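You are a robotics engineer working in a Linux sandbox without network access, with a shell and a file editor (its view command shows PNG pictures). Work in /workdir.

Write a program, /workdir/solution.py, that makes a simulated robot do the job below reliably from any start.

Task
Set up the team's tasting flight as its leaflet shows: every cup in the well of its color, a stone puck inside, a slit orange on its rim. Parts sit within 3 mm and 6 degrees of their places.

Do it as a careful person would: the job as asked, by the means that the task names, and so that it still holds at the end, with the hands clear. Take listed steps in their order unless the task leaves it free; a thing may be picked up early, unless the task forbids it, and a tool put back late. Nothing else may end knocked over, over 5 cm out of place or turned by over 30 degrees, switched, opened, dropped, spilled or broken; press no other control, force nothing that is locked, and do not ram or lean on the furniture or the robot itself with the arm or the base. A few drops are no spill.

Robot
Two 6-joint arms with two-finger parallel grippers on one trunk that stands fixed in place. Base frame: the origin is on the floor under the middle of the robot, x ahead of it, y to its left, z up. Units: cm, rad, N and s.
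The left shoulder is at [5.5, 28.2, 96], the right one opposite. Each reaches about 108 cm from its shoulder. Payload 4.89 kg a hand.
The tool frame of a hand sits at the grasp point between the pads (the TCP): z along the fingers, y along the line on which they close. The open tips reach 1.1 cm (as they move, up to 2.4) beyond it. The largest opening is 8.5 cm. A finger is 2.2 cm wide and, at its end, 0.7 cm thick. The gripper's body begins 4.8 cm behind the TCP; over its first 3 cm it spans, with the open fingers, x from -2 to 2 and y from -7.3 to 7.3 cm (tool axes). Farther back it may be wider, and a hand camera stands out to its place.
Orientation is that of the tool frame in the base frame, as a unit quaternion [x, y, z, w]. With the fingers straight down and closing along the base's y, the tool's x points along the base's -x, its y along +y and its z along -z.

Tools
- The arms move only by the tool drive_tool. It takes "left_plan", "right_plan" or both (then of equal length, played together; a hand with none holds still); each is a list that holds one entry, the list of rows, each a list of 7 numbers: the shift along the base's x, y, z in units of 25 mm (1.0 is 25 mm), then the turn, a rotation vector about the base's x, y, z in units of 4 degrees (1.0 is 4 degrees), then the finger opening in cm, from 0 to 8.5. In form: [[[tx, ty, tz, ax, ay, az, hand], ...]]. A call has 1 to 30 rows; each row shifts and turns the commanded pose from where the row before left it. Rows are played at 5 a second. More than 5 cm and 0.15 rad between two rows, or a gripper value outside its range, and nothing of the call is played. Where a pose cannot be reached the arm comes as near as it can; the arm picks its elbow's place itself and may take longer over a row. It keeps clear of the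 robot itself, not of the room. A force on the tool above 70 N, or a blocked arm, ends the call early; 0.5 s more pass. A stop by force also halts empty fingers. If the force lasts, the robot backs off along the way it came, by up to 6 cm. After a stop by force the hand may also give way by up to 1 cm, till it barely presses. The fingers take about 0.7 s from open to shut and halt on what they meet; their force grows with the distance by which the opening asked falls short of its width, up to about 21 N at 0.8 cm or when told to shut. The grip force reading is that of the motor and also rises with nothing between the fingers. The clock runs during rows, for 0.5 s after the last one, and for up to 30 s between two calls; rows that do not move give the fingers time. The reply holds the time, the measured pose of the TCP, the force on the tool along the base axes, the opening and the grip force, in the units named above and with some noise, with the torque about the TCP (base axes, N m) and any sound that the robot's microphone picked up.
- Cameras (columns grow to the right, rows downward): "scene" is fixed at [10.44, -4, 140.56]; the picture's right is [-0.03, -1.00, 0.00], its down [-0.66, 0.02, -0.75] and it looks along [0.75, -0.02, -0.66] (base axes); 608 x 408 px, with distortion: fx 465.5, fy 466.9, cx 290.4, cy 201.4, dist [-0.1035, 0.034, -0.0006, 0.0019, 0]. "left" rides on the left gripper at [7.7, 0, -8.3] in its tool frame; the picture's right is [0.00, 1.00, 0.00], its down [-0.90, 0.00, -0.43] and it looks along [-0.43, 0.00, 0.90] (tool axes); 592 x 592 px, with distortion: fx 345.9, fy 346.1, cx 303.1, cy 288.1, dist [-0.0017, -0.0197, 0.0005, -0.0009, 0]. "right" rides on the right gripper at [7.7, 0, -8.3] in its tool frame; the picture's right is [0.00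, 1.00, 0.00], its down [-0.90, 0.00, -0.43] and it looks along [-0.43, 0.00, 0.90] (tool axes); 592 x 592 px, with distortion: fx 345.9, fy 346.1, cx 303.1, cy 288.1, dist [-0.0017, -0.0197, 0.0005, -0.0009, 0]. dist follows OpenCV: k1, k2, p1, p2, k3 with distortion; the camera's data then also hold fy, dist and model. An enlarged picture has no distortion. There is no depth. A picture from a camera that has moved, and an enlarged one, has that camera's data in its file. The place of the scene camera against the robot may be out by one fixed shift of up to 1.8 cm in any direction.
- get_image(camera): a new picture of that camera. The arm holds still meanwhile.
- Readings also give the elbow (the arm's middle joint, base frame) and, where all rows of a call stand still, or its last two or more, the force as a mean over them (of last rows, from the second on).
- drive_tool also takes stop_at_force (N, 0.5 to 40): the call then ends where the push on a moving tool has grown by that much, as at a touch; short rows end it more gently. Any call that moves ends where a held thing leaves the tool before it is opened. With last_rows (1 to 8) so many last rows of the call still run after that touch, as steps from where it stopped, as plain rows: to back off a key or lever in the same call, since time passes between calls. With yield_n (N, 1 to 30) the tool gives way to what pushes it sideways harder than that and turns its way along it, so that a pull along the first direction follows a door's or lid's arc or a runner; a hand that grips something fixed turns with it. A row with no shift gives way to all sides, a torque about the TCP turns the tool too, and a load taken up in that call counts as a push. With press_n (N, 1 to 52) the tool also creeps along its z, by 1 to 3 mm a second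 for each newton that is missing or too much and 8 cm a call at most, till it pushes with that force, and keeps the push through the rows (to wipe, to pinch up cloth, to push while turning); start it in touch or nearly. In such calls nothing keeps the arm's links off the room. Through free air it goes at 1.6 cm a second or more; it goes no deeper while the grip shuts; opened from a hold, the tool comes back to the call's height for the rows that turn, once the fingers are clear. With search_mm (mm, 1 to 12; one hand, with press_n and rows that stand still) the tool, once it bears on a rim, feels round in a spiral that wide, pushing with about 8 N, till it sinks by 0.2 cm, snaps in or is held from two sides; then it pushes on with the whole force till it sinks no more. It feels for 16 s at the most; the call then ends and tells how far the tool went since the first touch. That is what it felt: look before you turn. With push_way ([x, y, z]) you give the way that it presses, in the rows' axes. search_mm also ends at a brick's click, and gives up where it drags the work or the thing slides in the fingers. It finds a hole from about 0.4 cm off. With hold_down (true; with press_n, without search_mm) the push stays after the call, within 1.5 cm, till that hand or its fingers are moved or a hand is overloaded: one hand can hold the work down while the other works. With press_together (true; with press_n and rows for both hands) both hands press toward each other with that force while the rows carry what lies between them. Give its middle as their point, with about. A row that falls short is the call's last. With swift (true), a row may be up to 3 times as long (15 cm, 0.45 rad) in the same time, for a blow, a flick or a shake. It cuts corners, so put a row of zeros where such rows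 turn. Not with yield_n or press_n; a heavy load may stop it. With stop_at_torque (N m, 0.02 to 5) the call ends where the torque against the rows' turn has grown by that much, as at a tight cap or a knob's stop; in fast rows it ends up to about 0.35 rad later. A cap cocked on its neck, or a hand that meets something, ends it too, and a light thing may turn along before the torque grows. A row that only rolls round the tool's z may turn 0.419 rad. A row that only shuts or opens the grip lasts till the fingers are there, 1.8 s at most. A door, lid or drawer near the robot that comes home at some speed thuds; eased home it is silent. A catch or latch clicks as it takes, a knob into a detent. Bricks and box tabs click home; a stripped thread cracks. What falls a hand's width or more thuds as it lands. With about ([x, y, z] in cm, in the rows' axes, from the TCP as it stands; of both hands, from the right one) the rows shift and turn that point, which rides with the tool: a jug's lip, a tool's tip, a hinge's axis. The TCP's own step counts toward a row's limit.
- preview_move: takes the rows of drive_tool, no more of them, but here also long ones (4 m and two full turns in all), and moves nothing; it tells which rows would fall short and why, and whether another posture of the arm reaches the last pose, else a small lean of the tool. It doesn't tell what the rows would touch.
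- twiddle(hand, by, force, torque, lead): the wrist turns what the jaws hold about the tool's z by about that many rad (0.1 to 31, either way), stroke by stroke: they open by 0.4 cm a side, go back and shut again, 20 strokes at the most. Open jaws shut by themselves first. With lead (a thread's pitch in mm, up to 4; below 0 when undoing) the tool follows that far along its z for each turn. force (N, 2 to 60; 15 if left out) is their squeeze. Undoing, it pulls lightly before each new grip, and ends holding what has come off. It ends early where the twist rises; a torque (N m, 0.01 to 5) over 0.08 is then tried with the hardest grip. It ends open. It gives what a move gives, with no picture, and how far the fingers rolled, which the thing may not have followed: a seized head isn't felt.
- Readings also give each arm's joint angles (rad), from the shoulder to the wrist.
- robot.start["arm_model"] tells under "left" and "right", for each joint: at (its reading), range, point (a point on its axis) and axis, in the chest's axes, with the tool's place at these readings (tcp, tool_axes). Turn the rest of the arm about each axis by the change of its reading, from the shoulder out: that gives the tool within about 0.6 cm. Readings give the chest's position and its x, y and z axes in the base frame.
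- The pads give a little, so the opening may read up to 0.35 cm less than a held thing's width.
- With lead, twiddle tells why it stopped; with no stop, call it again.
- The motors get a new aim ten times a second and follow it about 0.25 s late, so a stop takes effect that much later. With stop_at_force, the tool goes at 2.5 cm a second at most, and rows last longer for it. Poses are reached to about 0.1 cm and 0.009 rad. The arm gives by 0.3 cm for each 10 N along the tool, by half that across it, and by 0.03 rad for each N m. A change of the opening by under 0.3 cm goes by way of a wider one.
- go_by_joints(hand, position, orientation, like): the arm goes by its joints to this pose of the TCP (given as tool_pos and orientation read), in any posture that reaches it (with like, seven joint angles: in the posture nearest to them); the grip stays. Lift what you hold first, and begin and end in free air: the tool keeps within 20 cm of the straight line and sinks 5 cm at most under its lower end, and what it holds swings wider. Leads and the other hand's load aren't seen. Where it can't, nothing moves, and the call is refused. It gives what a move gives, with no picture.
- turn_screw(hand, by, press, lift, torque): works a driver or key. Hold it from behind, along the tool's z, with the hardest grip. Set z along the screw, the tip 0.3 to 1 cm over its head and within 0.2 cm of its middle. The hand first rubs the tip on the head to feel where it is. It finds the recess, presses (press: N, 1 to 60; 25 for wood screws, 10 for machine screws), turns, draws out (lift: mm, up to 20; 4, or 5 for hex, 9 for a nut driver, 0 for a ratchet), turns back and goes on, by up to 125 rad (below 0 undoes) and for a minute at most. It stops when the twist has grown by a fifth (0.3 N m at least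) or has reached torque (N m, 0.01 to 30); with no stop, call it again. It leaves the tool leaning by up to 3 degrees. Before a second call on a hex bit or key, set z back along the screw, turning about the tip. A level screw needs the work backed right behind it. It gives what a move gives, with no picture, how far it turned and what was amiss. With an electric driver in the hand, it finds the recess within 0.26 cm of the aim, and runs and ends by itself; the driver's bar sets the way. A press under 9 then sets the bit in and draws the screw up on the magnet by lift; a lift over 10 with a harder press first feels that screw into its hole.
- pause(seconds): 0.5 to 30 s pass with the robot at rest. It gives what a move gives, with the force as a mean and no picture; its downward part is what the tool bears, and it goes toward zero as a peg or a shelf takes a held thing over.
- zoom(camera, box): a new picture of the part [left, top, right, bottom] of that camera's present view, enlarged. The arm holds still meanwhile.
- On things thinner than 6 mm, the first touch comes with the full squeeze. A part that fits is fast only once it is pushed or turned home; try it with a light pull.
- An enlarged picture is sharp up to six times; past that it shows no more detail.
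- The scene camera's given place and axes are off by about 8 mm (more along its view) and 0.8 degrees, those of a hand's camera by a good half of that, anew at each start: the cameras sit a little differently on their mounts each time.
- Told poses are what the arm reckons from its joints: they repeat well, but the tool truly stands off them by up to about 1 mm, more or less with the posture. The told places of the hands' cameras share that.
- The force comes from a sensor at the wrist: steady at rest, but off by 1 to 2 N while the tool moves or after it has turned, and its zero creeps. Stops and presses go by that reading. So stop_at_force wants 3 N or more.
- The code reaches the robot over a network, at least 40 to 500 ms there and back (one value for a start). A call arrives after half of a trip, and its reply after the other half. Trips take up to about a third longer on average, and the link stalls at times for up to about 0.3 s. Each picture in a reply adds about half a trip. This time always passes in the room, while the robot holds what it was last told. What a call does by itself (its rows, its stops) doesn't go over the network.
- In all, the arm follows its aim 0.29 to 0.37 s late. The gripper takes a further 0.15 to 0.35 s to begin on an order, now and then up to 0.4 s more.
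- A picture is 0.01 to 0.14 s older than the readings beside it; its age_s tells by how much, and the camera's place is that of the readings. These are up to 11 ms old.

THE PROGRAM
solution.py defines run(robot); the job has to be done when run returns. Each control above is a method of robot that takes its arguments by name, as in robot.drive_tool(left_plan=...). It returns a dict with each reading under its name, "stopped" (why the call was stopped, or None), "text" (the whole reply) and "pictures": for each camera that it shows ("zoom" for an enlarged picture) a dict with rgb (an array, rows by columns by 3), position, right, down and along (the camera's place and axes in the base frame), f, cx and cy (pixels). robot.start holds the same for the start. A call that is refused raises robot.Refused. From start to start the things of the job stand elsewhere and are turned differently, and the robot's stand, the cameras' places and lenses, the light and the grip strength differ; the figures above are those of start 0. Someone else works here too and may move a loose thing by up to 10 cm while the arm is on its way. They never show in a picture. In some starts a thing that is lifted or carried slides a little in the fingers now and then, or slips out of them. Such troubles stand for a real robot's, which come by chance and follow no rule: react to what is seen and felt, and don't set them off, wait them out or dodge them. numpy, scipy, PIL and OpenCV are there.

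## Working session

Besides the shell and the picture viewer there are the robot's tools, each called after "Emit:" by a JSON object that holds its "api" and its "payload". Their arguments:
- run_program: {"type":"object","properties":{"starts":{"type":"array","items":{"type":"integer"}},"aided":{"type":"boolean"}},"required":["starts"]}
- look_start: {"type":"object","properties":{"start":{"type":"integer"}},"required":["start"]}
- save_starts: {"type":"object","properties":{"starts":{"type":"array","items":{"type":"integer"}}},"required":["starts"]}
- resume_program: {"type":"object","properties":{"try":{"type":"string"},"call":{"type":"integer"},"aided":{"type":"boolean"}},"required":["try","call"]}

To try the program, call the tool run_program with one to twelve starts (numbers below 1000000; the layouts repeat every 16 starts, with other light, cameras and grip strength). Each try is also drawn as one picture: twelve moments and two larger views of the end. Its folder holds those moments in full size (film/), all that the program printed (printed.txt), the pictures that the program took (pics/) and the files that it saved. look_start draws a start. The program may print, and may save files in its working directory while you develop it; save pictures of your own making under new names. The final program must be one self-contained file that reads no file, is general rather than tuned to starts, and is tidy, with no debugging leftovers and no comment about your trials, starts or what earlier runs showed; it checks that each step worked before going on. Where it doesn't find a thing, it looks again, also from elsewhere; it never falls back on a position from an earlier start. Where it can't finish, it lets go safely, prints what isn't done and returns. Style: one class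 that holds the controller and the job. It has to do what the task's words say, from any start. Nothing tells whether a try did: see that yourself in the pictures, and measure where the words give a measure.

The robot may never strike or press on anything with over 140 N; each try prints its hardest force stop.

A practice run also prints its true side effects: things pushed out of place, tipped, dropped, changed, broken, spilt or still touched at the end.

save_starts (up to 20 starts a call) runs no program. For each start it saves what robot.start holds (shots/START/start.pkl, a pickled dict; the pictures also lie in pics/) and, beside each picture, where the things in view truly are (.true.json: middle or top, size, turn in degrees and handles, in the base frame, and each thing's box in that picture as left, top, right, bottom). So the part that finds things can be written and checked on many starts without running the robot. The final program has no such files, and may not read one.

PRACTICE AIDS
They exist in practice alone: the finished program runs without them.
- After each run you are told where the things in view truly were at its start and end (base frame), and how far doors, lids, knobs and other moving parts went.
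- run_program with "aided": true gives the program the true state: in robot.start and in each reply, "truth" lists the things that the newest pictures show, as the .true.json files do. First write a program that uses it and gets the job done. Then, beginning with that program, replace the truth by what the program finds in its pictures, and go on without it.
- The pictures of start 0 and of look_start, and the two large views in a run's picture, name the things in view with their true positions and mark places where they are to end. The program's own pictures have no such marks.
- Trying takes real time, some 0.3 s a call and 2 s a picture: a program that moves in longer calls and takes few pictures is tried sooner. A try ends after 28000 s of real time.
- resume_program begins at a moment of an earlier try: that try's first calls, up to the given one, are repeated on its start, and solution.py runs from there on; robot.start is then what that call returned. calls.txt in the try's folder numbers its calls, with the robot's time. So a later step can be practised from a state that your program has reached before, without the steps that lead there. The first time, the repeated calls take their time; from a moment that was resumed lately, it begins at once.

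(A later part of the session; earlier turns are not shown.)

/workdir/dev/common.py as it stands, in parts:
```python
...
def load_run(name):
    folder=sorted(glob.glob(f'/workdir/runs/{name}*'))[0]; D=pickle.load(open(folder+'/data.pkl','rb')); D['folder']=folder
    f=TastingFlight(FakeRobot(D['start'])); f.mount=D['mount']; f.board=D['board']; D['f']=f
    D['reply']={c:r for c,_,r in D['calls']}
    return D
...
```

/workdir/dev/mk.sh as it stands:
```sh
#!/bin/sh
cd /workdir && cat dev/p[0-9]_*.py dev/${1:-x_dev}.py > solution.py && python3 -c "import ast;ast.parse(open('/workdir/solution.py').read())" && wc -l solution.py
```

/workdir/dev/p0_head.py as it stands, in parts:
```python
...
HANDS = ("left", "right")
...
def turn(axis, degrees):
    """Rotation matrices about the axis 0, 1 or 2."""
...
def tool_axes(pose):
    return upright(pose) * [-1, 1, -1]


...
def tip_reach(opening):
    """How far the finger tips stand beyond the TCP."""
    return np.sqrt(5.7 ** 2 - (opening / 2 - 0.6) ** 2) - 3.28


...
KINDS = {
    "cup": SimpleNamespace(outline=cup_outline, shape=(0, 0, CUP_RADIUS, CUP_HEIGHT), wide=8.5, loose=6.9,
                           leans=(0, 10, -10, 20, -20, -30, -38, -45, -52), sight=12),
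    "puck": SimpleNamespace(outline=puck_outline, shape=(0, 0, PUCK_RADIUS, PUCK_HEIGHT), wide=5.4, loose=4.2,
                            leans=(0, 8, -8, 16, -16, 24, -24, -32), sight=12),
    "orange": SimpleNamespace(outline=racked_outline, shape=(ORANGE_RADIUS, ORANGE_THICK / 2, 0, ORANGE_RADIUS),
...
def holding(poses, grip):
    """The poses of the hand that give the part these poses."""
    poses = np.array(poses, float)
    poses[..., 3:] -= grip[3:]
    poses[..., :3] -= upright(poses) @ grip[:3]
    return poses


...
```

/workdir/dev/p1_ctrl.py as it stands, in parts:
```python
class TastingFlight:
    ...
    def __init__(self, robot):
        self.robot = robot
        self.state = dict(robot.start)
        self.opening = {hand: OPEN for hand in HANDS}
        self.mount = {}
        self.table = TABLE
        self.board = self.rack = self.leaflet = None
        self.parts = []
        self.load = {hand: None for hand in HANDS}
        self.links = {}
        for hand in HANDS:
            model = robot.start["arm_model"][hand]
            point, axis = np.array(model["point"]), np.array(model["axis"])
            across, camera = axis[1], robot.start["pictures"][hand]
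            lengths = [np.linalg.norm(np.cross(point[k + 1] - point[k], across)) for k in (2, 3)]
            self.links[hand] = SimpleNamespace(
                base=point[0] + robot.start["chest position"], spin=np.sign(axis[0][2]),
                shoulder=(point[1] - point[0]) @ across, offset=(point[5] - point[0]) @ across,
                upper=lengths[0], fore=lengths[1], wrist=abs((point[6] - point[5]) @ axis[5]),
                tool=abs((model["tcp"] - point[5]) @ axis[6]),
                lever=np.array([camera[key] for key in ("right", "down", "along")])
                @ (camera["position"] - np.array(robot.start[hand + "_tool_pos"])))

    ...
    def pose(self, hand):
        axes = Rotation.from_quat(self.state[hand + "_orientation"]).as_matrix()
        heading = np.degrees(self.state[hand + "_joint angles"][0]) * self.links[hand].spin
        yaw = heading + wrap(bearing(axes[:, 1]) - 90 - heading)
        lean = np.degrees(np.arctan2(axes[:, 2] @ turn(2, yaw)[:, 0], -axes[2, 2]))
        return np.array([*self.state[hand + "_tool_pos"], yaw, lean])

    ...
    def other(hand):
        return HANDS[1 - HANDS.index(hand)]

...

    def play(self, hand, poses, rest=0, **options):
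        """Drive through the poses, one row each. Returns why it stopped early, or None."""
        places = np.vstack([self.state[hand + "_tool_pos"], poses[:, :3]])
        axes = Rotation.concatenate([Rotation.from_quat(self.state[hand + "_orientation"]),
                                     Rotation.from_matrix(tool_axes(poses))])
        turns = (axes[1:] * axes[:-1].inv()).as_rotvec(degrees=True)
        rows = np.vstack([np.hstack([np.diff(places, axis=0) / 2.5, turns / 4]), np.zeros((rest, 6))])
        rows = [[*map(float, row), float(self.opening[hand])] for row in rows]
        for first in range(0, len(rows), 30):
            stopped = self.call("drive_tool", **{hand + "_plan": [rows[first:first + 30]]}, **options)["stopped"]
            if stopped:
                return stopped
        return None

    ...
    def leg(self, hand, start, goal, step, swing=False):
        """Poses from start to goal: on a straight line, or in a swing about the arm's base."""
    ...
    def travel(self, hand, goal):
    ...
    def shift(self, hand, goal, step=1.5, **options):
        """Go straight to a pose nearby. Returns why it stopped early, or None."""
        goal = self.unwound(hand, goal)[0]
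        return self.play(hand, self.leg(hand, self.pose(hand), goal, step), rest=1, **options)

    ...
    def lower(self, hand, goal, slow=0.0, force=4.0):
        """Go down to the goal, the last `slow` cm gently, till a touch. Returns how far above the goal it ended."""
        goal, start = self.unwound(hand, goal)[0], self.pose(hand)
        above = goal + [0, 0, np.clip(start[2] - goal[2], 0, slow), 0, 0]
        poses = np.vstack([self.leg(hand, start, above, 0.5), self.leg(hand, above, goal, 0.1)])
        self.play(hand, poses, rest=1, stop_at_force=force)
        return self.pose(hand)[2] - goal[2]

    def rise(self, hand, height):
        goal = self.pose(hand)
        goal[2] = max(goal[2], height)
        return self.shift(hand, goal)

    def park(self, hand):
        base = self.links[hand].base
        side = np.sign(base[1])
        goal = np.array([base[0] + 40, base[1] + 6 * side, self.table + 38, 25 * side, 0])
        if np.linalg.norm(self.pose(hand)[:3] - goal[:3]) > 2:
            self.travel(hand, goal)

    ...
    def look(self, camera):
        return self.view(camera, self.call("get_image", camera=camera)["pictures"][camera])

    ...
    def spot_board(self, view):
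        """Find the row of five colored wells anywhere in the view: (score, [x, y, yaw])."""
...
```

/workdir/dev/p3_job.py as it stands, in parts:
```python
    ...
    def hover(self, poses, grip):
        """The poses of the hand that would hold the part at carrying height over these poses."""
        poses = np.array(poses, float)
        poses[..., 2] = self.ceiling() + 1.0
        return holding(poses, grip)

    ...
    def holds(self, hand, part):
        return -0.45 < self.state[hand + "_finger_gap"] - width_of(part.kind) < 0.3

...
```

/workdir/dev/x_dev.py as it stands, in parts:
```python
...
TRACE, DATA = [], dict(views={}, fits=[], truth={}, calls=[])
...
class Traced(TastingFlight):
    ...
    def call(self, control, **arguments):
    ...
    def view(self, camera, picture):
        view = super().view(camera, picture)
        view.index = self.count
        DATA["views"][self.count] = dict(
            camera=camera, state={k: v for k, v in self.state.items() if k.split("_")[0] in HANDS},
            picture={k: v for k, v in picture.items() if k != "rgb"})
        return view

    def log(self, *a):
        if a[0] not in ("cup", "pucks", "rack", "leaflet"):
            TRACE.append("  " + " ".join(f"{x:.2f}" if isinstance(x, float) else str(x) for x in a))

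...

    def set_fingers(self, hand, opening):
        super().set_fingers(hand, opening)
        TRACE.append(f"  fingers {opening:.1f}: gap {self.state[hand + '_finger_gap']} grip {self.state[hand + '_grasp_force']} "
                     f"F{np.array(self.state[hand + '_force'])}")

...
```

```bash
cd /workdir && cat > dev/t9.py <<'E'
from common import *
D=load_run('009'); f=D['f']
P=[];Q=[]
for c,k,r in D['calls']:
    if k=='drive_tool' and not r['stopped']: P.append(r['right_tool_pos']); Q.append(r['right_orientation'])
P=np.array(P);Q=np.array(Q); keep=np.r_[True,np.abs(np.diff(P,axis=0)).max(1)>0.05]; P=P[keep];Q=Q[keep]; print(len(P))
def scan(x,lo,hi):
    st=np.linspace(lo,hi,40000); z=np.exp(2j*np.pi*x[None]/st[:,None]).mean(1); k=np.abs(z).argmax(); return round(st[k],5),round(abs(z[k]),2),round(np.angle(z[k])/2/np.pi*st[k],4)
for a in range(3): print('pos',a,scan(P[:,a],0.06,0.3))
for a in range(4): print('quat',a,scan(Q[:,a],0.0025,0.012))
R=Rotation.from_quat(Q); R0=Rotation.from_quat([0,1,0,0])
for name,V in (('rel',(R*R0.inv()).as_rotvec()),('rel2',(R0.inv()*R).as_rotvec()),('eul',R.as_euler('xyz'))):
    for a in range(3): print(name,a,scan(V[:,a],0.005,0.02))
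for c in (198,199,200,201,202,234,235,236,237,238,253,254,255,256,257): print(c,D['reply'][c]['right_orientation'],D['reply'][c]['right_tool_pos'])
E
python3 dev/t9.py
```

```text
148
pos 0 (np.float64(0.2978), np.float64(0.35), np.float64(-0.0837))
pos 1 (np.float64(0.10137), np.float64(0.24), np.float64(-0.0152))
pos 2 (np.float64(0.25978), np.float64(0.22), np.float64(0.028))
quat 0 (np.float64(0.01081), np.float64(0.45), np.float64(0.0006))
quat 1 (np.float64(0.00375), np.float64(0.55), np.float64(-0.001))
quat 2 (np.float64(0.012), np.float64(0.48), np.float64(0.0003))
quat 3 (np.float64(0.01087), np.float64(0.44), np.float64(-0.0001))
rel 0 (np.float64(0.02), np.float64(0.37), np.float64(-0.0))
rel 1 (np.float64(0.01748), np.float64(0.35), np.float64(-0.0005))
rel 2 (np.float64(0.01741), np.float64(0.35), np.float64(-0.0018))
rel2 0 (np.float64(0.02), np.float64(0.37), np.float64(0.0))
rel2 1 (np.float64(0.01748), np.float64(0.35), np.float64(-0.0005))
rel2 2 (np.float64(0.01741), np.float64(0.35), np.float64(0.0018))
eul 0 (np.float64(0.01999), np.float64(0.85), np.float64(0.0))
eul 1 (np.float64(0.01752), np.float64(0.37), np.float64(0.0007))
eul 2 (np.float64(0.0174), np.float64(0.35), np.float64(0.0069))
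198 [-0.002, 1.0, -0.003, 0.001] [86.24, -22.55, 84.24]
199 [0.002, 1.0, 0.002, 0.001] [86.23, -22.41, 84.22]
200 [0.002, 1.0, 0.002, -0.003] [86.24, -22.5, 84.2]
201 [-0.002, 1.0, -0.002, 0.001] [86.36, -22.51, 84.16]
202 [-0.002, 1.0, -0.002, -0.003] [86.25, -22.42, 83.02]
234 [-0.083, 0.997, 0.001, 0.001] [70.74, -4.15, 86.86]
235 [-0.088, 0.996, 0.001, 0.001] [70.74, -4.14, 86.86]
236 [-0.088, 0.996, 0.001, 0.001] [70.74, -4.13, 86.73]
237 [-0.084, 0.996, -0.003, 0.0] [70.85, -4.05, 86.86]
238 [-0.084, 0.996, 0.001, 0.001] [70.76, -4.08, 83.0]
253 [-0.087, 0.996, -0.001, -0.004] [76.72, -10.19, 86.9]
254 [-0.083, 0.997, 0.003, 0.002] [76.74, -10.19, 86.85]
255 [-0.087, 0.996, -0.002, 0.0] [76.72, -10.18, 86.79]
256 [-0.087, 0.996, -0.002, 0.0] [76.72, -10.18, 86.79]
257 [-0.087, 0.996, 0.002, -0.002] [76.61, -10.15, 83.03]
```

```bash
cd /workdir && python3 - <<'E'
s=open('dev/p1_ctrl.py').read()
a=s.index('    def play(self'); b=s.index('    def set_fingers(')
s=s[:a]+'''    def reading(self, hand):
        return np.array(self.state[hand + "_tool_pos"]), Rotation.from_quat(self.state[hand + "_orientation"])

    def play(self, hand, poses, rest=0, **options):
        """Drive through the poses, one row each. Returns why it stopped early, or None.

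        Rows count from the commanded pose, which the arm meets only to within a millimeter, so that pose is tracked.
        """
        poses = np.vstack([poses, np.tile(poses[-1], (rest, 1))])
        for first in range(0, len(poses), 30):
            place, axes = self.aim[hand]
            places = np.vstack([place, poses[first:first + 30, :3]])
            axes = Rotation.concatenate([axes, Rotation.from_matrix(tool_axes(poses[first:first + 30]))])
            turns = (axes[1:] * axes[:-1].inv()).as_rotvec(degrees=True)
            rows = np.column_stack([np.diff(places, axis=0) / 2.5, turns / 4, np.full(len(turns), self.opening[hand])])
            stopped = self.call("drive_tool", **{hand + "_plan": [rows.round(6).tolist()]}, **options)["stopped"]
            place, measured = self.reading(hand)
            off, askew = place - places[-1], (measured * axes[-1].inv()).as_rotvec(degrees=True)
            self.log("off", off, askew)
            self.aim[hand] = (places[-1] + off * np.where(np.abs(off) > 0.16, 1, 0.2),
                              Rotation.from_rotvec(askew * np.where(np.abs(askew) > 0.7, 1, 0.2), degrees=True) * axes[-1])
            if stopped:
                return stopped
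        return None

'''+s[b:]
s=s.replace("        self.mount = {}\n","        self.aim = {hand: self.reading(hand) for hand in HANDS}\n        self.mount = {}\n")
open('dev/p1_ctrl.py','w').write(s)
E
cat dev/x_dev.py > dev/x_drop.py; cat >> dev/x_drop.py <<'E'


def seat_test(robot):
    def show(r): print(r["stopped"], r["right_tool_pos"], r["right_orientation"], r["right_force"], r["right_ft_torque"], r["time_s"], r["text"].split("\n")[-1][-300:])
    show(robot.start)
    show(robot.drive_tool(right_plan=[[[0, 0, 0, 0, 0, 0, 4.0]] * 3], press_n=10, search_mm=3, push_way=[0, 0, -1]))
    print([(t["centre"], t["tilt"]) for t in robot.get_image(camera="scene")["truth"] if "red" in t["name"] or "board" in t["name"]])
    show(robot.drive_tool(right_plan=[[[0, 0, 0, 0, 0, 0, 6.9]] * 3]))
    print([(t["centre"], t["tilt"]) for t in robot.get_image(camera="scene")["truth"] if "red" in t["name"] or "board" in t["name"]])


def run(robot):
    global TIP_HEIGHT
    if robot.start["time_s"] > 1:
        return seat_test(robot)
    f = Traced(robot)
    f.board = f.spot_board(f.view("scene", robot.start["pictures"]["scene"]))[1]
    f.leaflet = (3, 25, 0)
    for h in HANDS: f.park(h)
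    f.look("scene")
    seen = []
    for t in robot.start["truth"] + f.state["truth"]:
        p = np.array([*t["centre"][:2], 74, 0, 0.])
        if ("cup" in t["name"] or "puck" in t["name"]) and all(np.linalg.norm(p - q.pose) > 1 for q in f.parts):
            f.parts.append(SimpleNamespace(kind="cup" if "cup" in t["name"] else "puck", pose=p, well=None))
    def nearest(name, p):
        t = min((t for t in f.state["truth"] if name in t["name"]), key=lambda t: np.linalg.norm(np.array(t["centre"][:2]) - p[:2]))
        return np.array(t["centre"]), t["tilt"]
    pucks = [p for p in f.parts if p.kind == "puck"]
    KINDS["puck"].leans = (0, 8, 16)
    variant = int(robot.start["pictures"]["scene"]["f"] * 10)
    out = []
    for cup in [p for p in f.parts if p.kind == "cup"]:
      try:
        variant = (variant + 1) % 4
        TIP_HEIGHT = 1.0 if variant == 2 else 0.45
        goal = np.array([*cup.pose[:2], 79.6 + 0.2 - TIP_HEIGHT, 0, 0])
        for puck in pucks:
            plan = f.plan(puck, goal)
            if plan: break
        if not plan: continue
        pucks = [p for p in pucks if p is not puck]
        h = plan.hand
        f.park(f.other(h)); f.opening[h] = 5.4
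        f.travel(h, f.hover(plan.start, plan.grip))
        f.shift(h, holding(plan.start, plan.grip), 1.5)
        f.set_fingers(h, 1.8)
        if not f.holds(h, puck): out.append("missed"); f.set_fingers(h, 5); f.rise(h, 88); continue
        w = f.state[h + "_finger_gap"]
        f.rise(h, f.hover(plan.start, plan.grip)[2])
        f.travel(h, f.hover(plan.goal, plan.grip))
        f.shift(h, holding(plan.goal, plan.grip), 0.6)
        f.look(h); p0, _ = nearest("puck", goal)
        if variant in (1, 2): f.set_fingers(h, 2.85); f.set_fingers(h, 3.3)
        elif variant == 3: f.set_fingers(h, 2.7); f.set_fingers(h, 3.05); f.set_fingers(h, 3.6)
        else: f.set_fingers(h, 4.2)
        f.look(h); p1, tilt = nearest("puck", goal); c1, _ = nearest("cup", goal)
        R = turn(2, plan.goal[3])
        line = f"V{variant} lean{-plan.grip[4]:.0f} drop {((p1 - p0) @ R).round(1)} tilt {tilt}"
        puck.pose[:3] = p1 - [0, 0, 0.8]
        if plan.grip[4] == 0:
            f.rise(h, f.pose(h)[2] + 1.5)
            f.set_fingers(h, 0.0)
            d = -(p1 - c1)[:2]
            d = d if np.linalg.norm(d) > 0.25 else R[:2, variant % 2] * 0.5
            down = np.array([*(c1[:2] - d / 2), 77.0 + tip_reach(0) - 0.3, plan.goal[3], 0])
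            f.shift(h, down + [0, 0, 3.3, 0, 0])
            left = f.lower(h, down, 0.9, 3.0)
            start = f.pose(h)
            f.play(h, f.leg(h, start, start + [*d, 0, 0, 0], 0.08), rest=1, press_n=3.0)
            force = np.array(f.state[h + "_force"]) @ R
            f.rise(h, 85)
            f.set_fingers(h, 4.0)
            f.look(h); p2, _ = nearest("puck", goal); c2, _ = nearest("cup", goal)
            line += f" | touch {left - 0.3:.2f} ask {(np.r_[d, 0] @ R)[:2].round(1)} got {((p2 - p1) @ R)[:2].round(1)} cup {((c2 - c1) @ R)[:2].round(1)} F {force.round(1)}"
        out.append(line)
        f.rise(h, 86)
      except Exception:
        out.append(traceback.format_exc()[-300:]); break
    open("out.txt", "w").write("\n".join(out) + "\n")
    open("trace.txt", "w").write("\n".join(TRACE) + "\n")
E
dev/mk.sh x_drop
```

```text
1175 solution.py
```

Emit:
{"api": "resume_program", "payload": {"try": "009_start0", "call": 36, "aided": true}}

```text
start 0: the program ran to its end; ended at 81 s after 4 calls; force stops 0; side effects: none; picture: runs/010_start0/film.png
truly, at the start (base frame, cm): red tasting cup middle [88.8, -3.8, 76.8], turned -42.0 degrees; chilling stone puck middle [50.0, -3.5, 74.8], turned 171.0 degrees; orange half-wheel middle [75.4, -32.5, 75.9], turned 46.0 degrees; yellow tasting cup middle [77.2, 21.4, 76.8], turned 43.0 degrees; chilling stone puck middle [53.2, -11.0, 74.8], turned 16.0 degrees; orange half-wheel middle [78.5, -35.6, 75.9], turned 46.0 degrees; green tasting cup middle [96.3, -9.1, 76.8], turned -104.0 degrees; chilling stone puck middle [71.4, -27.7, 74.8], turned 117.0 degrees; orange half-wheel middle [81.7, -38.7, 75.9], turned 46.0 degrees; pink tasting cup middle [77.1, 9.5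, 76.8], turned 103.0 degrees; chilling stone puck middle [61.6, -18.7, 74.8], turned -47.0 degrees; orange half-wheel middle [84.8, -41.8, 75.9], turned 46.0 degrees; blue tasting cup middle [81.9, 1.4, 76.8], turned -39.0 degrees; chilling stone puck middle [68.8, -16.4, 74.8], turned -161.0 degrees; orange half-wheel middle [88.0, -44.8, 75.9], turned 46.0 degrees; tasting flight leaflet middle [106.6, 5.7, 87.3], turned -40.0 degrees
truly, at the end (base frame, cm): red tasting cup middle [62.4, 1.2, 77.7], turned -32.0 degrees; chilling stone puck middle [50.0, -3.5, 74.8], turned 171.0 degrees; yellow tasting cup middle [77.2, 21.4, 76.8], turned 43.0 degrees; chilling stone puck middle [53.2, -11.0, 74.8], turned 16.0 degrees; green tasting cup middle [96.3, -9.1, 76.8], turned -104.0 degrees; chilling stone puck middle [71.4, -27.7, 74.8], turned 117.0 degrees; pink tasting cup middle [77.1, 9.5, 76.8], turned 103.0 degrees; chilling stone puck middle [61.6, -18.7, 74.8], turned -47.0 degrees; blue tasting cup middle [81.9, 1.4, 76.8], turned -39.0 degrees; chilling stone puck middle [68.8, -16.4, 74.8], turned -161.0 degrees; hockey stick serving board middle [77.7, -9.7, 74.9], turned -45.0 degrees; tasting flight leaflet middle [106.6, 5.7, 87.3], turned -40.0 degrees; garnish rest middle [81.7, -38.7, 74.6], turned -44.0 degrees
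stopped in row 20 (right hand): the force on the tool changed by as much as was asked; the commanded pose now lies on the row's line, as far along as the tool got [62.46, 1.29, 79.86] [-0.175, 0.981, 0.017, 0.088] [-0.5, -0.2, 0.7] [-0.02, 0.0, 0.0] 73.5 stopped in row 20 (right hand): the force on the tool changed by as much as was asked; the commanded pose now lies on the row's line, as far along as the tool got
stopped in row 3 (right hand): it sank and bears again, or is held from two sides; the commanded pose is now the measured one [62.24, 1.13, 79.12] [-0.17, 0.981, 0.016, 0.093] [-0.8, -0.5, 1.5] [0.05, -0.04, 0.02] 78.7 stopped in row 3 (right hand): it sank and bears again, or is held from two sides; the commanded pose is now the measured one
[([62.4, 1.2, 77.7], 0), ([77.7, -9.7, 74.9], 0)]
None [62.24, 1.13, 79.12] [-0.17, 0.981, 0.016, 0.093] [-0.7, -0.4, 0.4] [0.04, -0.09, 0.02] 80.9 chest axes: [[1.0, 0.0, 0.0], [0.0, 1.0, 0.0], [0.0, 0.0, 1.0]]
[([62.4, 1.2, 77.7], 0), ([77.7, -9.7, 74.9], 0)]
```

Emit:
{"api": "run_program", "payload": {"starts": [4,5,6,7,9,10,13,15], "aided": true}}

```text
start 4: the program ran to its end; ended at 208 s after 95 calls; force stops 0; side effects: none; picture: runs/011_start4/film.png
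truly, at the start (base frame, cm): red tasting cup middle [83.7, -4.3, 76.8], turned 13.0 degrees; chilling stone puck middle [48.5, 17.4, 74.8], turned -43.0 degrees; orange half-wheel middle [70.5, -32.2, 75.9], turned 52.0 degrees; yellow tasting cup middle [36.9, 0.5, 76.8], turned -56.0 degrees; chilling stone puck middle [61.6, 19.7, 74.8], turned -30.0 degrees; orange half-wheel middle [74.0, -34.9, 75.9], turned 52.0 degrees; green tasting cup middle [95.5, -16.4, 76.8], turned -106.0 degrees; chilling stone puck middle [62.9, -18.7, 74.8], turned 148.0 degrees; orange half-wheel middle [77.4, -37.7, 75.9], turned 52.0 degrees; pink tasting cup middle [50.9, -15.3, 76.8], turned -127.0 degrees; chilling stone puck middle [56.6, -20.5, 74.8], turned -61.0 degrees; orange half-wheel middle [80.9, -40.4, 75.9], turned 52.0 degrees; blue tasting cup middle [74.7, 7.8, 76.8], turned 17.0 degrees; chilling stone puck middle [67.1, -24.0, 74.8], turned 29.0 degrees; orange half-wheel middle [84.4, -43.1, 75.9], turned 52.0 degrees; garnish rest middle [77.4, -37.7, 74.6], turned -38.0 degrees
truly, at the end (base frame, cm): red tasting cup middle [83.7, -4.3, 76.8], turned 13.0 degrees; chilling stone puck middle [83.6, -4.2, 76.2], turned -74.0 degrees; orange half-wheel middle [70.5, -32.2, 75.9], turned 52.0 degrees; yellow tasting cup middle [36.9, 0.5, 76.8], turned -57.0 degrees; chilling stone puck middle [36.9, 0.6, 76.2], turned -32.0 degrees; orange half-wheel middle [74.0, -34.9, 75.9], turned 52.0 degrees; green tasting cup middle [95.5, -16.4, 76.8], turned -106.0 degrees; chilling stone puck middle [95.6, -16.5, 76.2], turned 151.0 degrees; orange half-wheel middle [77.4, -37.7, 75.9], turned 52.0 degrees; pink tasting cup middle [44.3, -0.5, 76.8],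 turned -130.0 degrees; chilling stone puck middle [50.5, -15.8, 74.8], turned -61.0 degrees; orange half-wheel middle [80.9, -40.4, 75.9], turned 52.0 degrees; blue tasting cup middle [74.7, 7.8, 76.8], turned 17.0 degrees; chilling stone puck middle [75.2, 7.8, 76.2], turned 43.0 degrees; orange half-wheel middle [84.4, -43.1, 75.9], turned 52.0 degrees; tasting flight leaflet middle [97.2, 8.0, 87.3], turned -46.0 degrees

start 5: the program ran to its end; ended at 186 s after 91 calls; force stops 0; side effects: none; picture: runs/011_start5/film.png
truly, at the start (base frame, cm): red tasting cup middle [80.6, 2.0, 76.8], turned -26.0 degrees; chilling stone puck middle [45.5, 5.6, 74.8], turned -66.0 degrees; orange half-wheel middle [77.6, -30.7, 75.9], turned 50.0 degrees; yellow tasting cup middle [48.5, 0.0, 76.8], turned -46.0 degrees; chilling stone puck middle [49.3, -9.4, 74.8], turned -131.0 degrees; orange half-wheel middle [81.0, -33.5, 75.9], turned 50.0 degrees; green tasting cup middle [91.7, -6.4, 76.8], turned -130.0 degrees; chilling stone puck middle [60.1, -22.4, 74.8], turned 57.0 degrees; orange half-wheel middle [84.4, -36.4, 75.9], turned 50.0 degrees; pink tasting cup middle [66.3, 21.5, 76.8], turned 128.0 degrees; chilling stone puck middle [72.6, -21.6, 74.8], turned 101.0 degrees; orange half-wheel middle [87.7, -39.2, 75.9], turned 50.0 degrees; blue tasting cup middle [58.6, -11.7, 76.8], turned -165.0 degrees; chilling stone puck middle [68.5, -17.2, 74.8], turned -84.0 degrees; orange half-wheel middle [91.1, -42.0, 75.9], turned 50.0 degrees; garnish rest middle [84.4, -36.4, 74.6], turned -40.0 degrees
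truly, at the end (base frame, cm): red tasting cup middle [80.6, 2.0, 76.8], turned -26.0 degrees; chilling stone puck middle [80.6, 2.0, 76.2], turned -63.0 degrees; orange half-wheel middle [77.6, -30.7, 75.9], turned 50.0 degrees; yellow tasting cup middle [48.5, 0.0, 76.8], turned -46.0 degrees; chilling stone puck middle [48.9, 0.3, 76.2], turned -110.0 degrees; green tasting cup middle [91.7, -6.7, 76.8], turned -130.0 degrees; chilling stone puck middle [92.0, -6.6, 76.2], turned 63.0 degrees; pink tasting cup middle [66.4, 21.4, 76.8], turned 128.0 degrees; chilling stone puck middle [66.5, 21.3, 76.2], turned 126.0 degrees; blue tasting cup middle [58.6, -11.7, 76.8], turned -165.0 degrees; chilling stone puck middle [58.5, -11.2, 76.2], turned -77.0 degrees; hockey stick serving board middle [77.7, -9.7, 74.9], turned -45.0 degrees; garnish rest middle [84.4, -36.4, 74.6], turned -40.0 degrees

start 6: the program ran to its end; ended at 182 s after 90 calls; force stops 0; side effects: none; picture: runs/011_start6/film.png
truly, at the start (base frame, cm): red tasting cup middle [85.0, -6.5, 76.8], turned -23.0 degrees; chilling stone puck middle [53.8, -13.5, 74.8], turned -162.0 degrees; orange half-wheel middle [75.2, -33.3, 75.9], turned 45.0 degrees; yellow tasting cup middle [39.6, 8.8, 76.8], turned 6.0 degrees; chilling stone puck middle [47.0, -3.0, 74.8], turned 178.0 degrees; orange half-wheel middle [78.2, -36.4, 75.9], turned 45.0 degrees; green tasting cup middle [92.7, -12.8, 76.8], turned -32.0 degrees; chilling stone puck middle [71.4, 9.6, 74.8], turned 60.0 degrees; orange half-wheel middle [81.3, -39.6, 75.9], turned 45.0 degrees; pink tasting cup middle [80.1, 3.3, 76.8], turned -78.0 degrees; chilling stone puck middle [72.0, -40.5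, 74.8], turned 177.0 degrees; orange half-wheel middle [84.4, -42.7, 75.9], turned 45.0 degrees; blue tasting cup middle [66.9, -27.1, 76.8], turned -47.0 degrees; chilling stone puck middle [51.9, -7.6, 74.8], turned -130.0 degrees; orange half-wheel middle [87.5, -45.8, 75.9], turned 45.0 degrees; hockey stick serving board middle [74.2, -13.2, 74.9], turned -45.0 degrees
truly, at the end (base frame, cm): red tasting cup middle [85.0, -6.4, 76.8], turned -23.0 degrees; chilling stone puck middle [85.5, -6.2, 76.2], turned -161.0 degrees; orange half-wheel middle [75.2, -33.3, 75.9], turned 45.0 degrees; yellow tasting cup middle [39.6, 8.8, 76.8], turned 6.0 degrees; chilling stone puck middle [40.1, 9.1, 76.2], turned -175.0 degrees; orange half-wheel middle [78.2, -36.4, 75.9], turned 45.0 degrees; green tasting cup middle [92.7, -12.8, 76.8], turned -32.0 degrees; chilling stone puck middle [92.7, -13.2, 76.2], turned 48.0 degrees; orange half-wheel middle [81.3, -39.6, 75.9], turned 45.0 degrees; pink tasting cup middle [80.2, 3.3, 76.8], turned -78.0 degrees; chilling stone puck middle [80.4, 2.9, 76.2], turned -154.0 degrees; orange half-wheel middle [84.4, -42.7, 75.9], turned 45.0 degrees; blue tasting cup middle [66.9, -27.1, 76.8], turned -47.0 degrees; chilling stone puck middle [66.9, -27.1, 76.2], turned -154.0 degrees; orange half-wheel middle [87.5, -45.8, 75.9], turned 45.0 degrees; hockey stick serving board middle [74.2, -13.2, 74.9], turned -45.0 degrees

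start 7: the program ran to its end; ended at 172 s after 73 calls; force stops 0; side effects: none; picture: runs/011_start7/film.png
truly, at the start (base frame, cm): red tasting cup middle [90.5, -2.5, 76.8], turned 128.0 degrees; chilling stone puck middle [52.9, 20.6, 74.8], turned 19.0 degrees; orange half-wheel middle [80.2, -31.5, 75.9], turned 44.0 degrees; yellow tasting cup middle [50.7, -0.6, 76.8], turned -22.0 degrees; chilling stone puck middle [50.1, 15.6, 74.8], turned -146.0 degrees; orange half-wheel middle [83.3, -34.6, 75.9], turned 44.0 degrees; green tasting cup middle [97.2, -5.9, 76.8], turned 48.0 degrees; chilling stone puck middle [64.9, -14.0, 74.8], turned -76.0 degrees; orange half-wheel middle [86.3, -37.8, 75.9], turned 44.0 degrees; pink tasting cup middle [76.0, 9.4, 76.8], turned -59.0 degrees; chilling stone puck middle [45.5, 5.9, 74.8], turned -6.0 degrees; orange half-wheel middle [89.4, -41.0, 75.9], turned 44.0 degrees; blue tasting cup middle [84.5, 5.0, 76.8], turned 19.0 degrees; chilling stone puck middle [69.5, -19.0, 74.8], turned -171.0 degrees; orange half-wheel middle [92.4, -44.1, 75.9], turned 44.0 degrees; hockey stick serving board middle [77.7, -9.7, 74.9], turned -45.0 degrees
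truly, at the end (base frame, cm): red tasting cup middle [90.5, -2.5, 76.8], turned 128.0 degrees; chilling stone puck middle [90.8, -2.5, 76.2], turned -16.0 degrees; orange half-wheel middle [80.2, -31.5, 75.9], turned 44.0 degrees; yellow tasting cup middle [50.8, -0.8, 76.8], turned -22.0 degrees; chilling stone puck middle [50.9, -0.9, 76.2], turned -158.0 degrees; orange half-wheel middle [83.3, -34.6, 75.9], turned 44.0 degrees; green tasting cup middle [97.2, -5.9, 76.8], turned 48.0 degrees; chilling stone puck middle [76.3, 9.9, 76.2], turned -60.0 degrees; orange half-wheel middle [86.3, -37.8, 75.9], turned 44.0 degrees; pink tasting cup middle [76.0, 9.4, 76.8], turned -59.0 degrees; chilling stone puck middle [84.1, 5.0, 74.8], turned 0.0 degrees; orange half-wheel middle [89.4, -41.0, 75.9], turned 44.0 degrees; blue tasting cup middle [72.9, 2.1, 76.8], turned 18.0 degrees; chilling stone puck middle [69.5, -19.0, 74.8], turned -171.0 degrees; orange half-wheel middle [92.4, -44.1, 75.9], turned 44.0 degrees; hockey stick serving board middle [77.7, -9.7, 74.9], turned -45.0 degrees

start 9: the program ran to its end; ended at 158 s after 91 calls; force stops 0; side effects: none; picture: runs/011_start9/film.png
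truly, at the start (base frame, cm): red tasting cup middle [86.9, -10.1, 76.8], turned -52.0 degrees; chilling stone puck middle [73.1, 10.3, 74.8], turned 153.0 degrees; orange half-wheel middle [71.0, -32.2, 75.9], turned 47.0 degrees; yellow tasting cup middle [68.8, 18.7, 76.8], turned 60.0 degrees; chilling stone puck middle [66.0, -28.3, 74.8], turned -136.0 degrees; orange half-wheel middle [74.2, -35.2, 75.9], turned 47.0 degrees; green tasting cup middle [96.6, -17.3, 76.8], turned -64.0 degrees; chilling stone puck middle [40.6, -2.6, 74.8], turned 37.0 degrees; orange half-wheel middle [77.4, -38.2, 75.9], turned 47.0 degrees; pink tasting cup middle [71.4, 2.1, 76.8], turned -45.0 degrees; chilling stone puck middle [52.0, -8.3, 74.8], turned -34.0 degrees; orange half-wheel middle [80.7, -41.2, 75.9], turned 47.0 degrees; blue tasting cup middle [80.7, -1.8, 76.8], turned -60.0 degrees; chilling stone puck middle [56.0, -12.4, 74.8], turned -30.0 degrees; orange half-wheel middle [83.9, -44.2, 75.9], turned 47.0 degrees; garnish rest middle [77.4, -38.2, 74.6], turned -43.0 degrees
truly, at the end (base frame, cm): red tasting cup middle [86.9, -10.1, 76.8], turned -52.0 degrees; chilling stone puck middle [87.1, -10.4, 76.2], turned 144.0 degrees; orange half-wheel middle [71.0, -32.2, 75.9], turned 47.0 degrees; yellow tasting cup middle [68.8, 18.7, 76.8], turned 60.0 degrees; chilling stone puck middle [68.8, 18.6, 76.2], turned -104.0 degrees; orange half-wheel middle [74.2, -35.2, 75.9], turned 47.0 degrees; green tasting cup middle [96.6, -17.3, 76.8], turned -64.0 degrees; chilling stone puck middle [96.5, -17.2, 76.2], turned 6.0 degrees; orange half-wheel middle [77.4, -38.2, 75.9], turned 47.0 degrees; pink tasting cup middle [71.4, 2.1, 76.8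], turned -45.0 degrees; chilling stone puck middle [71.6, 2.5, 76.2], turned -4.0 degrees; orange half-wheel middle [80.7, -41.2, 75.9], turned 47.0 degrees; blue tasting cup middle [80.7, -1.8, 76.8], turned -60.0 degrees; chilling stone puck middle [81.2, -1.9, 76.2], turned -31.0 degrees; orange half-wheel middle [83.9, -44.2, 75.9], turned 47.0 degrees; hockey stick serving board middle [74.2, -13.2, 74.9], turned -45.0 degrees

start 10: the program ran to its end; ended at 119 s after 65 calls; force stops 0; side effects: none; picture: runs/011_start10/film.png
truly, at the start (base frame, cm): red tasting cup middle [93.6, -4.1, 76.8], turned -63.0 degrees; chilling stone puck middle [94.8, 25.2, 74.8], turned -66.0 degrees; orange half-wheel middle [67.1, -7.8, 75.9], turned 6.0 degrees; yellow tasting cup middle [66.0, 17.5, 76.8], turned 148.0 degrees; chilling stone puck middle [66.0, 36.3, 74.8], turned -98.0 degrees; orange half-wheel middle [67.6, -12.2, 75.9], turned 6.0 degrees; green tasting cup middle [92.8, -18.6, 76.8], turned -69.0 degrees; chilling stone puck middle [63.7, -0.6, 74.8], turned 144.0 degrees; orange half-wheel middle [68.0, -16.6, 75.9], turned 6.0 degrees; pink tasting cup middle [94.2, 11.0, 76.8], turned -85.0 degrees; chilling stone puck middle [66.7, 8.2, 74.8], turned 34.0 degrees; orange half-wheel middle [68.4, -20.9, 75.9], turned 6.0 degrees; blue tasting cup middle [70.7, 0.2, 76.8], turned 110.0 degrees; chilling stone puck middle [63.8, 24.4, 74.8], turned -4.0 degrees; orange half-wheel middle [68.9, -25.3, 75.9], turned 6.0 degrees; garnish rest middle [68.0, -16.6, 74.6], turned -84.0 degrees
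truly, at the end (base frame, cm): red tasting cup middle [93.6, -4.1, 76.8], turned -63.0 degrees; chilling stone puck middle [65.9, 17.1, 76.2], turned -74.0 degrees; orange half-wheel middle [67.1, -7.8, 75.9], turned 6.0 degrees; yellow tasting cup middle [66.0, 17.5, 76.8], turned 148.0 degrees; chilling stone puck middle [94.3, 11.1, 76.2], turned -125.0 degrees; orange half-wheel middle [67.6, -12.2, 75.9], turned 6.0 degrees; green tasting cup middle [92.8, -18.6, 76.8], turned -69.0 degrees; chilling stone puck middle [93.2, -18.6, 76.2], turned 86.0 degrees; orange half-wheel middle [68.0, -16.6, 75.9], turned 6.0 degrees; pink tasting cup middle [94.2, 11.0, 76.8], turned -85.0 degrees; chilling stone puck middle [70.9, 0.7, 76.2], turned 40.0 degrees; orange half-wheel middle [68.4, -20.9, 75.9], turned 6.0 degrees; blue tasting cup middle [70.7, 0.2, 76.8], turned 110.0 degrees; chilling stone puck middle [63.8, 24.4, 74.8], turned -4.0 degrees; orange half-wheel middle [68.9, -25.3, 75.9], turned 6.0 degrees; hockey stick serving board middle [83.1, -1.8, 74.9], turned -90.0 degrees

start 13: the program ran to its end; ended at 131 s after 73 calls; force stops 0; side effects: none; picture: runs/011_start13/film.png
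truly, at the start (base frame, cm): red tasting cup middle [64.6, -15.9, 76.8], turned -9.0 degrees; chilling stone puck middle [50.9, -2.7, 74.8], turned -4.0 degrees; orange half-wheel middle [78.0, -30.9, 75.9], turned 44.0 degrees; yellow tasting cup middle [69.4, 16.2, 76.8], turned 28.0 degrees; chilling stone puck middle [71.3, -20.8, 74.8], turned -120.0 degrees; orange half-wheel middle [81.0, -34.0, 75.9], turned 44.0 degrees; green tasting cup middle [93.4, -6.0, 76.8], turned 5.0 degrees; chilling stone puck middle [58.1, -7.8, 74.8], turned 9.0 degrees; orange half-wheel middle [84.1, -37.2, 75.9], turned 44.0 degrees; pink tasting cup middle [76.4, 6.9, 76.8], turned -21.0 degrees; chilling stone puck middle [44.8, 13.2, 74.8], turned -115.0 degrees; orange half-wheel middle [87.2, -40.3, 75.9], turned 44.0 degrees; blue tasting cup middle [84.9, 3.2, 76.8], turned -51.0 degrees; chilling stone puck middle [54.7, -13.1, 74.8], turned 43.0 degrees; orange half-wheel middle [90.3, -43.5, 75.9], turned 44.0 degrees; hockey stick serving board middle [77.7, -9.7, 74.9], turned -45.0 degrees
truly, at the end (base frame, cm): red tasting cup middle [64.6, -15.9, 76.8], turned -9.0 degrees; chilling stone puck middle [65.1, -16.0, 76.2], turned -24.0 degrees; orange half-wheel middle [78.0, -30.9, 75.9], turned 44.0 degrees; yellow tasting cup middle [69.4, 16.2, 76.8], turned 28.0 degrees; chilling stone puck middle [69.4, 16.3, 76.2], turned -62.0 degrees; orange half-wheel middle [81.0, -34.0, 75.9], turned 44.0 degrees; green tasting cup middle [93.4, -6.0, 76.8], turned 5.0 degrees; chilling stone puck middle [75.9, 7.3, 76.2], turned 24.0 degrees; orange half-wheel middle [84.1, -37.2, 75.9], turned 44.0 degrees; pink tasting cup middle [76.4, 6.9, 76.8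], turned -21.0 degrees; chilling stone puck middle [84.9, 3.2, 76.2], turned -114.0 degrees; orange half-wheel middle [87.2, -40.3, 75.9], turned 44.0 degrees; blue tasting cup middle [84.9, 3.2, 76.8], turned -51.0 degrees; chilling stone puck middle [54.7, -13.1, 74.8], turned 43.0 degrees; orange half-wheel middle [90.3, -43.5, 75.9], turned 44.0 degrees; tasting flight leaflet middle [104.6, 10.5, 87.3], turned -57.0 degrees

start 15: the program ran to its end; ended at 174 s after 90 calls; force stops 0; side effects: none; picture: runs/011_start15/film.png
truly, at the start (base frame, cm): red tasting cup middle [75.6, 60.9, 76.8], turned -17.0 degrees; chilling stone puck middle [55.5, 31.8, 74.8], turned 29.0 degrees; orange half-wheel middle [79.9, 33.9, 75.9], turned 81.0 degrees; yellow tasting cup middle [28.8, 31.8, 76.8], turned -30.0 degrees; chilling stone puck middle [42.5, 36.2, 74.8], turned -123.0 degrees; orange half-wheel middle [84.3, 33.2, 75.9], turned 81.0 degrees; green tasting cup middle [87.8, 61.3, 76.8], turned 9.0 degrees; chilling stone puck middle [69.4, 30.4, 74.8], turned 29.0 degrees; orange half-wheel middle [88.6, 32.5, 75.9], turned 81.0 degrees; pink tasting cup middle [51.5, 60.5, 76.8], turned 8.0 degrees; chilling stone puck middle [43.1, 30.3, 74.8], turned -58.0 degrees; orange half-wheel middle [93.0, 31.8, 75.9], turned 81.0 degrees; blue tasting cup middle [65.3, 61.8, 76.8], turned 46.0 degrees; chilling stone puck middle [63.5, 34.4, 74.8], turned 15.0 degrees; orange half-wheel middle [97.3, 31.1, 75.9], turned 81.0 degrees
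truly, at the end (base frame, cm): red tasting cup middle [75.6, 60.8, 76.8], turned -17.0 degrees; chilling stone puck middle [75.6, 61.0, 76.2], turned 57.0 degrees; orange half-wheel middle [79.9, 33.9, 75.9], turned 81.0 degrees; yellow tasting cup middle [28.8, 31.8, 76.8], turned -30.0 degrees; chilling stone puck middle [28.6, 31.7, 76.2], turned -130.0 degrees; orange half-wheel middle [84.3, 33.2, 75.9], turned 81.0 degrees; green tasting cup middle [87.8, 61.2, 76.8], turned 9.0 degrees; chilling stone puck middle [88.0, 61.2, 76.2], turned 48.0 degrees; orange half-wheel middle [88.6, 32.5, 75.9], turned 81.0 degrees; pink tasting cup middle [51.5, 60.5, 76.8], turned 8.0 degrees; chilling stone puck middle [51.2, 60.9, 76.2], turned -15.0 degrees; orange half-wheel middle [93.0, 31.8, 75.9], turned 81.0 degrees; blue tasting cup middle [65.3, 61.8, 76.8], turned 46.0 degrees; chilling stone puck middle [65.9, 62.1, 76.2], turned 38.0 degrees; orange half-wheel middle [97.3, 31.1, 75.9], turned 81.0 degrees; tasting flight leaflet middle [63.1, 78.7, 87.3], turned -3.0 degrees
```

```bash
cd /workdir; ls runs | tail -10; cat runs/011*/out.txt | sort
```

```text
009_start0
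010_start0
011_start10
011_start13
011_start15
011_start4
011_start5
011_start6
011_start7
011_start9
V0 lean-0 drop [ 0.   0.  -3.9] tilt 0 | touch -0.03 ask [0.5 0. ] got [ 0.4 -0. ] cup [0. 0.] F [-1.5  0.2  2.5]
V0 lean-0 drop [ 0.   0.  -3.9] tilt 0 | touch -0.04 ask [0.5 0. ] got [ 0.5 -0. ] cup [0. 0.] F [-1.8 -0.7  3.9]
V0 lean-0 drop [ 0.   0.  -3.9] tilt 0 | touch 0.02 ask [ 0.5 -0. ] got [ 0.4 -0. ] cup [ 0.1 -0. ] F [-2.4  0.1  3.8]
V0 lean-0 drop [ 0.  0. -4.] tilt 0 | touch -0.02 ask [ 0.5 -0. ] got [ 0.4 -0. ] cup [0.1 0.1] F [-1.7 -0.3  3.9]
V0 lean-0 drop [-0.  -0.4 -3.9] tilt 0 | touch -0.01 ask [0.  0.3] got [0.1 0.2] cup [-0.1  0.1] F [-0.7 -1.1  2.8]
V0 lean-0 drop [-0.1 -0.  -4. ] tilt 0 | touch -0.02 ask [ 0.5 -0. ] got [0.5 0.1] cup [0. 0.] F [0.  0.6 2.6]
V0 lean16 drop [ 0.   0.  -3.9] tilt 0
V0 lean16 drop [-0.  -0.1 -4. ] tilt 0
V1 lean-0 drop [ 0.   0.1 -4. ] tilt 0 | touch 0.02 ask [-0.   0.5] got [0.  0.4] cup [0. 0.] F [-0.1 -1.5  3. ]
V1 lean-0 drop [ 0.   0.3 -4. ] tilt 0 | touch -0.07 ask [-0.  -0.3] got [-0.  -0.3] cup [0. 0.] F [-1.   1.7  2.8]
V1 lean-0 drop [ 0.  -0.6 -5.4] tilt 0 | touch -0.35 ask [-7.5  4. ] got [0. 0.] cup [-7.1  3.7] F [ 1.  -1.4  2.6]
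V1 lean-0 drop [ 0.  0. -4.] tilt 0 | touch 0.00 ask [0.  0.5] got [0.  0.5] cup [0. 0.] F [ 1.4 -1.3  3.2]
V1 lean-0 drop [ 0.  0. -4.] tilt 0 | touch 0.06 ask [0.  0.5] got [-0.1  0.5] cup [0. 0.] F [-0.5 -2.   4.5]
V1 lean-0 drop [ 0.1  0.1 -4. ] tilt 0 | touch -0.02 ask [-0.   0.5] got [0.  0.5] cup [-0.1  0.1] F [ 0.6 -1.7  3. ]
V1 lean-0 drop [ 0.1  0.2 -4. ] tilt 0 | touch -0.03 ask [-0.   0.5] got [-0.   0.4] cup [0. 0.] F [-0.9 -0.8  2.7]
V1 lean-0 drop [ 0.1 -0.4 -5. ] tilt 0 | touch 2.58 ask [ 2.5 -5.7] got [0. 0.] cup [-5.5 -3. ] F [0.7 0.3 2. ]
V1 lean-0 drop [ 0.2 -0.5 -4. ] tilt 0 | touch -0.04 ask [-0.2  0.5] got [-0.1  0.4] cup [0. 0.] F [ 0.5 -2.   4.1]
V1 lean-0 drop [ 0.5  0.2 -3.9] tilt 0 | touch -0.01 ask [-0.5 -0.1] got [-0.5 -0.1] cup [0. 0.] F [1.7 0.8 2.5]
V1 lean16 drop [ 0.2 -0.1 -3.9] tilt 0
V2 lean-0 drop [ 0.   0.  -3.3] tilt 0 | touch 0.00 ask [0.5 0. ] got [ 0.5 -0. ] cup [0. 0.] F [-1.6 -0.8  3.2]
V2 lean-0 drop [ 0.   0.  -3.4] tilt 0 | touch -0.01 ask [0.5 0. ] got [ 0.4 -0.1] cup [0. 0.] F [-1.3 -0.6  2.7]
V2 lean-0 drop [ 0.   0.  -3.4] tilt 0 | touch 0.04 ask [0.5 0. ] got [0.5 0.1] cup [0. 0.] F [-0.7  1.   2.8]
V2 lean-0 drop [ 0.  -0.1 -3.4] tilt 0 | touch 0.00 ask [ 0.5 -0. ] got [0.4 0.1] cup [0. 0.] F [-0.7  0.5  2.2]
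V2 lean-0 drop [ 0.1  0.3 -3.4] tilt 0 | touch 0.01 ask [-0.2 -0.3] got [-0.3 -0.3] cup [0. 0.] F [0.2 0.1 3. ]
V2 lean-0 drop [ 0.2  0.3 -3.4] tilt 0 | touch 0.02 ask [-0.2 -0.3] got [-0.2 -0.2] cup [-0.  -0.1] F [1. 2. 2.]
V2 lean-0 drop [ 0.2 -0.1 -3.4] tilt 0 | touch 0.02 ask [0.5 0. ] got [ 0.4 -0. ] cup [0. 0.] F [-1.  -1.1  3.6]
V2 lean-0 drop [ 0.3 -0.2 -3.4] tilt 0 | touch -0.03 ask [-0.3  0.2] got [-0.3  0.2] cup [0. 0.] F [0.6 0.6 2.5]
V2 lean-0 drop [-0.2 -1.  -3.4] tilt 0 | touch -0.02 ask [0.1 0.8] got [0.1 0.6] cup [0. 0.] F [-0.  -1.7  2.3]
V2 lean16 drop [ 0.   0.  -3.4] tilt 0
V2 lean8 drop [-0.  -0.5 -3.4] tilt 0
V3 lean-0 drop [ 0.   0.  -3.9] tilt 0 | touch 0.03 ask [0.  0.5] got [0.1 0.4] cup [0. 0.] F [-0.4 -1.5  2.6]
V3 lean-0 drop [ 0.2  0.2 -4. ] tilt 0 | touch 0.02 ask [-0.2 -0.2] got [-0.1 -0.2] cup [0. 0.] F [1.8 0.6 2.6]
V3 lean-0 drop [-0.  -0.1 -3.9] tilt 0 | touch -0.03 ask [-0.   0.5] got [-0.   0.5] cup [0. 0.] F [ 0.6 -0.3  2.6]
V3 lean16 drop [ 0.2 -0.3 -3.9] tilt 0
V3 lean16 drop [-0.   0.2 -3.9] tilt 0
V3 lean16 drop [-0.1 -0.4 -3.9] tilt 0
V3 lean8 drop [-0.1  0.  -3.9] tilt 0
```

```bash
cd /workdir && cat > dev/t10.py <<'E'
import glob,re,numpy as np,sys
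np.set_printoptions(precision=3,suppress=True,linewidth=200)
for fn in sorted(glob.glob(f'runs/{sys.argv[1]}*/trace.txt')):
    A=[];prev=''
    for l in open(fn):
        if l.startswith('  off') and 'STOP' not in prev: A.append([float(x) for x in re.findall(r'-?\d+\.?\d*',l)])
        prev=l
    A=np.array(A); print(fn[5:17],len(A),'median abs',np.median(np.abs(A),0),'90%',np.percentile(np.abs(A),90,axis=0))
E
python3 dev/t10.py 011; grep -h STOP runs/011*/trace.txt | cut -c1-120 | sed 's/row [0-9]*/row/;s/call [0-9]*//' | sort | uniq -c; sed -n 1,30p runs/011_start6/trace.txt | cut -c1-100
```

```text
011_start10/ 36 median abs [0.025 0.03  0.03  0.09  0.13  0.04 ] 90% [0.05  0.085 0.095 0.205 0.205 0.23 ]
011_start13/ 39 median abs [0.03 0.04 0.03 0.1  0.09 0.  ] 90% [0.082 0.092 0.112 0.168 0.282 0.16 ]
011_start15/ 48 median abs [0.025 0.02  0.04  0.11  0.06  0.   ] 90% [0.05  0.073 0.126 0.23  0.182 0.13 ]
011_start4/t 54 median abs [0.025 0.025 0.05  0.11  0.075 0.085] 90% [0.06  0.08  0.141 0.22  0.22  0.24 ]
011_start5/t 49 median abs [0.02 0.03 0.03 0.1  0.09 0.01] 90% [0.062 0.05  0.12  0.188 0.26  0.15 ]
011_start6/t 48 median abs [0.025 0.02  0.03  0.06  0.065 0.04 ] 90% [0.063 0.05  0.12  0.153 0.193 0.145]
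011_start7/t 41 median abs [0.03 0.02 0.05 0.09 0.12 0.  ] 90% [0.08 0.06 0.1  0.29 0.22 0.23]
011_start9/t 50 median abs [0.03  0.025 0.03  0.065 0.1   0.09 ] 90% [0.091 0.07  0.113 0.212 0.21  0.3  ]
     10    STOP stopped in row (left hand): the force on the tool changed by as much as was asked; the commanded pose 
      1    STOP stopped in row (left hand): the force on the tool changed by as much as was asked; the commanded pose n
     16    STOP stopped in row (right hand): the force on the tool changed by as much as was asked; the commanded pose
  off [-0.02 -0.08  0.01] [ 0.16 -0.2  -0.04]
  off [-0.01  0.02 -0.05] [-0.06  0.25 -0.18]
  off [-0.05  0.04 -0.12] [-0.1   0.05 -0.05]
  off [-0.01  0.01 -0.06] [ 0.    0.   -0.05]
  fingers 1.8: gap 2.99 grip 43.7 F[-0.9  0.1  0.3]
  off [-0.03 -0.02 -0.01] [ 0.  0. -0.]
  off [-0.03  0.02 -0.11] [ 0.    0.   -0.05]
  off [ 0.02  0.02 -0.05] [ 0.    0.   -0.05]
  fingers 2.9: gap 2.84 grip 0.0 F[-0.6 -0.2  0. ]
  fingers 3.3: gap 3.32 grip 0.0 F[-0.6  0.3 -0.1]
  off [-0.01 -0.01 -0.02] [ 0.  0. -0.]
  fingers 0.0: gap 0.0 grip 32.1 F[-0.6  0.7 -0.3]
  off [ 0.02 -0.05 -0.01] [ 0.    0.   -0.05]
  call 17 STOP stopped in row 15 (right hand): the force on the tool changed by as much as was asked
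  off [ 0.03 -0.02  0.28] [ 0.    0.   -0.05]
  off [-0.02 -0.02  0.  ] [-0.05 -0.1  -0.  ]
  off [ 0.02 -0.01 -0.25] [ 0.08  0.07 -0.  ]
  fingers 4.0: gap 4.0 grip 0.1 F[ 0.2 -0.1 -0.8]
  off [-0.01  0.04  0.02] [ 0.  0. -0.]
  off [ 0.06 -0.04  0.  ] [0.11 0.03 0.13]
  off [ 0.05 -0.04  0.02] [0.08 0.14 0.13]
  fingers 1.8: gap 2.96 grip 43.8 F[ 0.5 -1.   0.5]
  off [ 0.03  0.01 -0.02] [ 0.22  0.13 -0.  ]
  off [-0.04  0.04  0.02] [-0.04  0.11  0.24]
  off [ 0.07  0.   -0.01] [-0.11 -0.04  0.24]
  fingers 2.9: gap 2.84 grip 0.0 F[ 0.7 -1.3  0.4]
  fingers 3.3: gap 3.32 grip 0.1 F[ 0.8 -1.1  0.8]
  off [ 0.03  0.03 -0.04] [ 0.03 -0.03 -0.11]
  fingers 0.0: gap 0.0 grip 31.4 F[ 1.3 -1.6 -0.1]
  off [0.01 0.03 0.  ] [-0.15  0.07  0.13]
```

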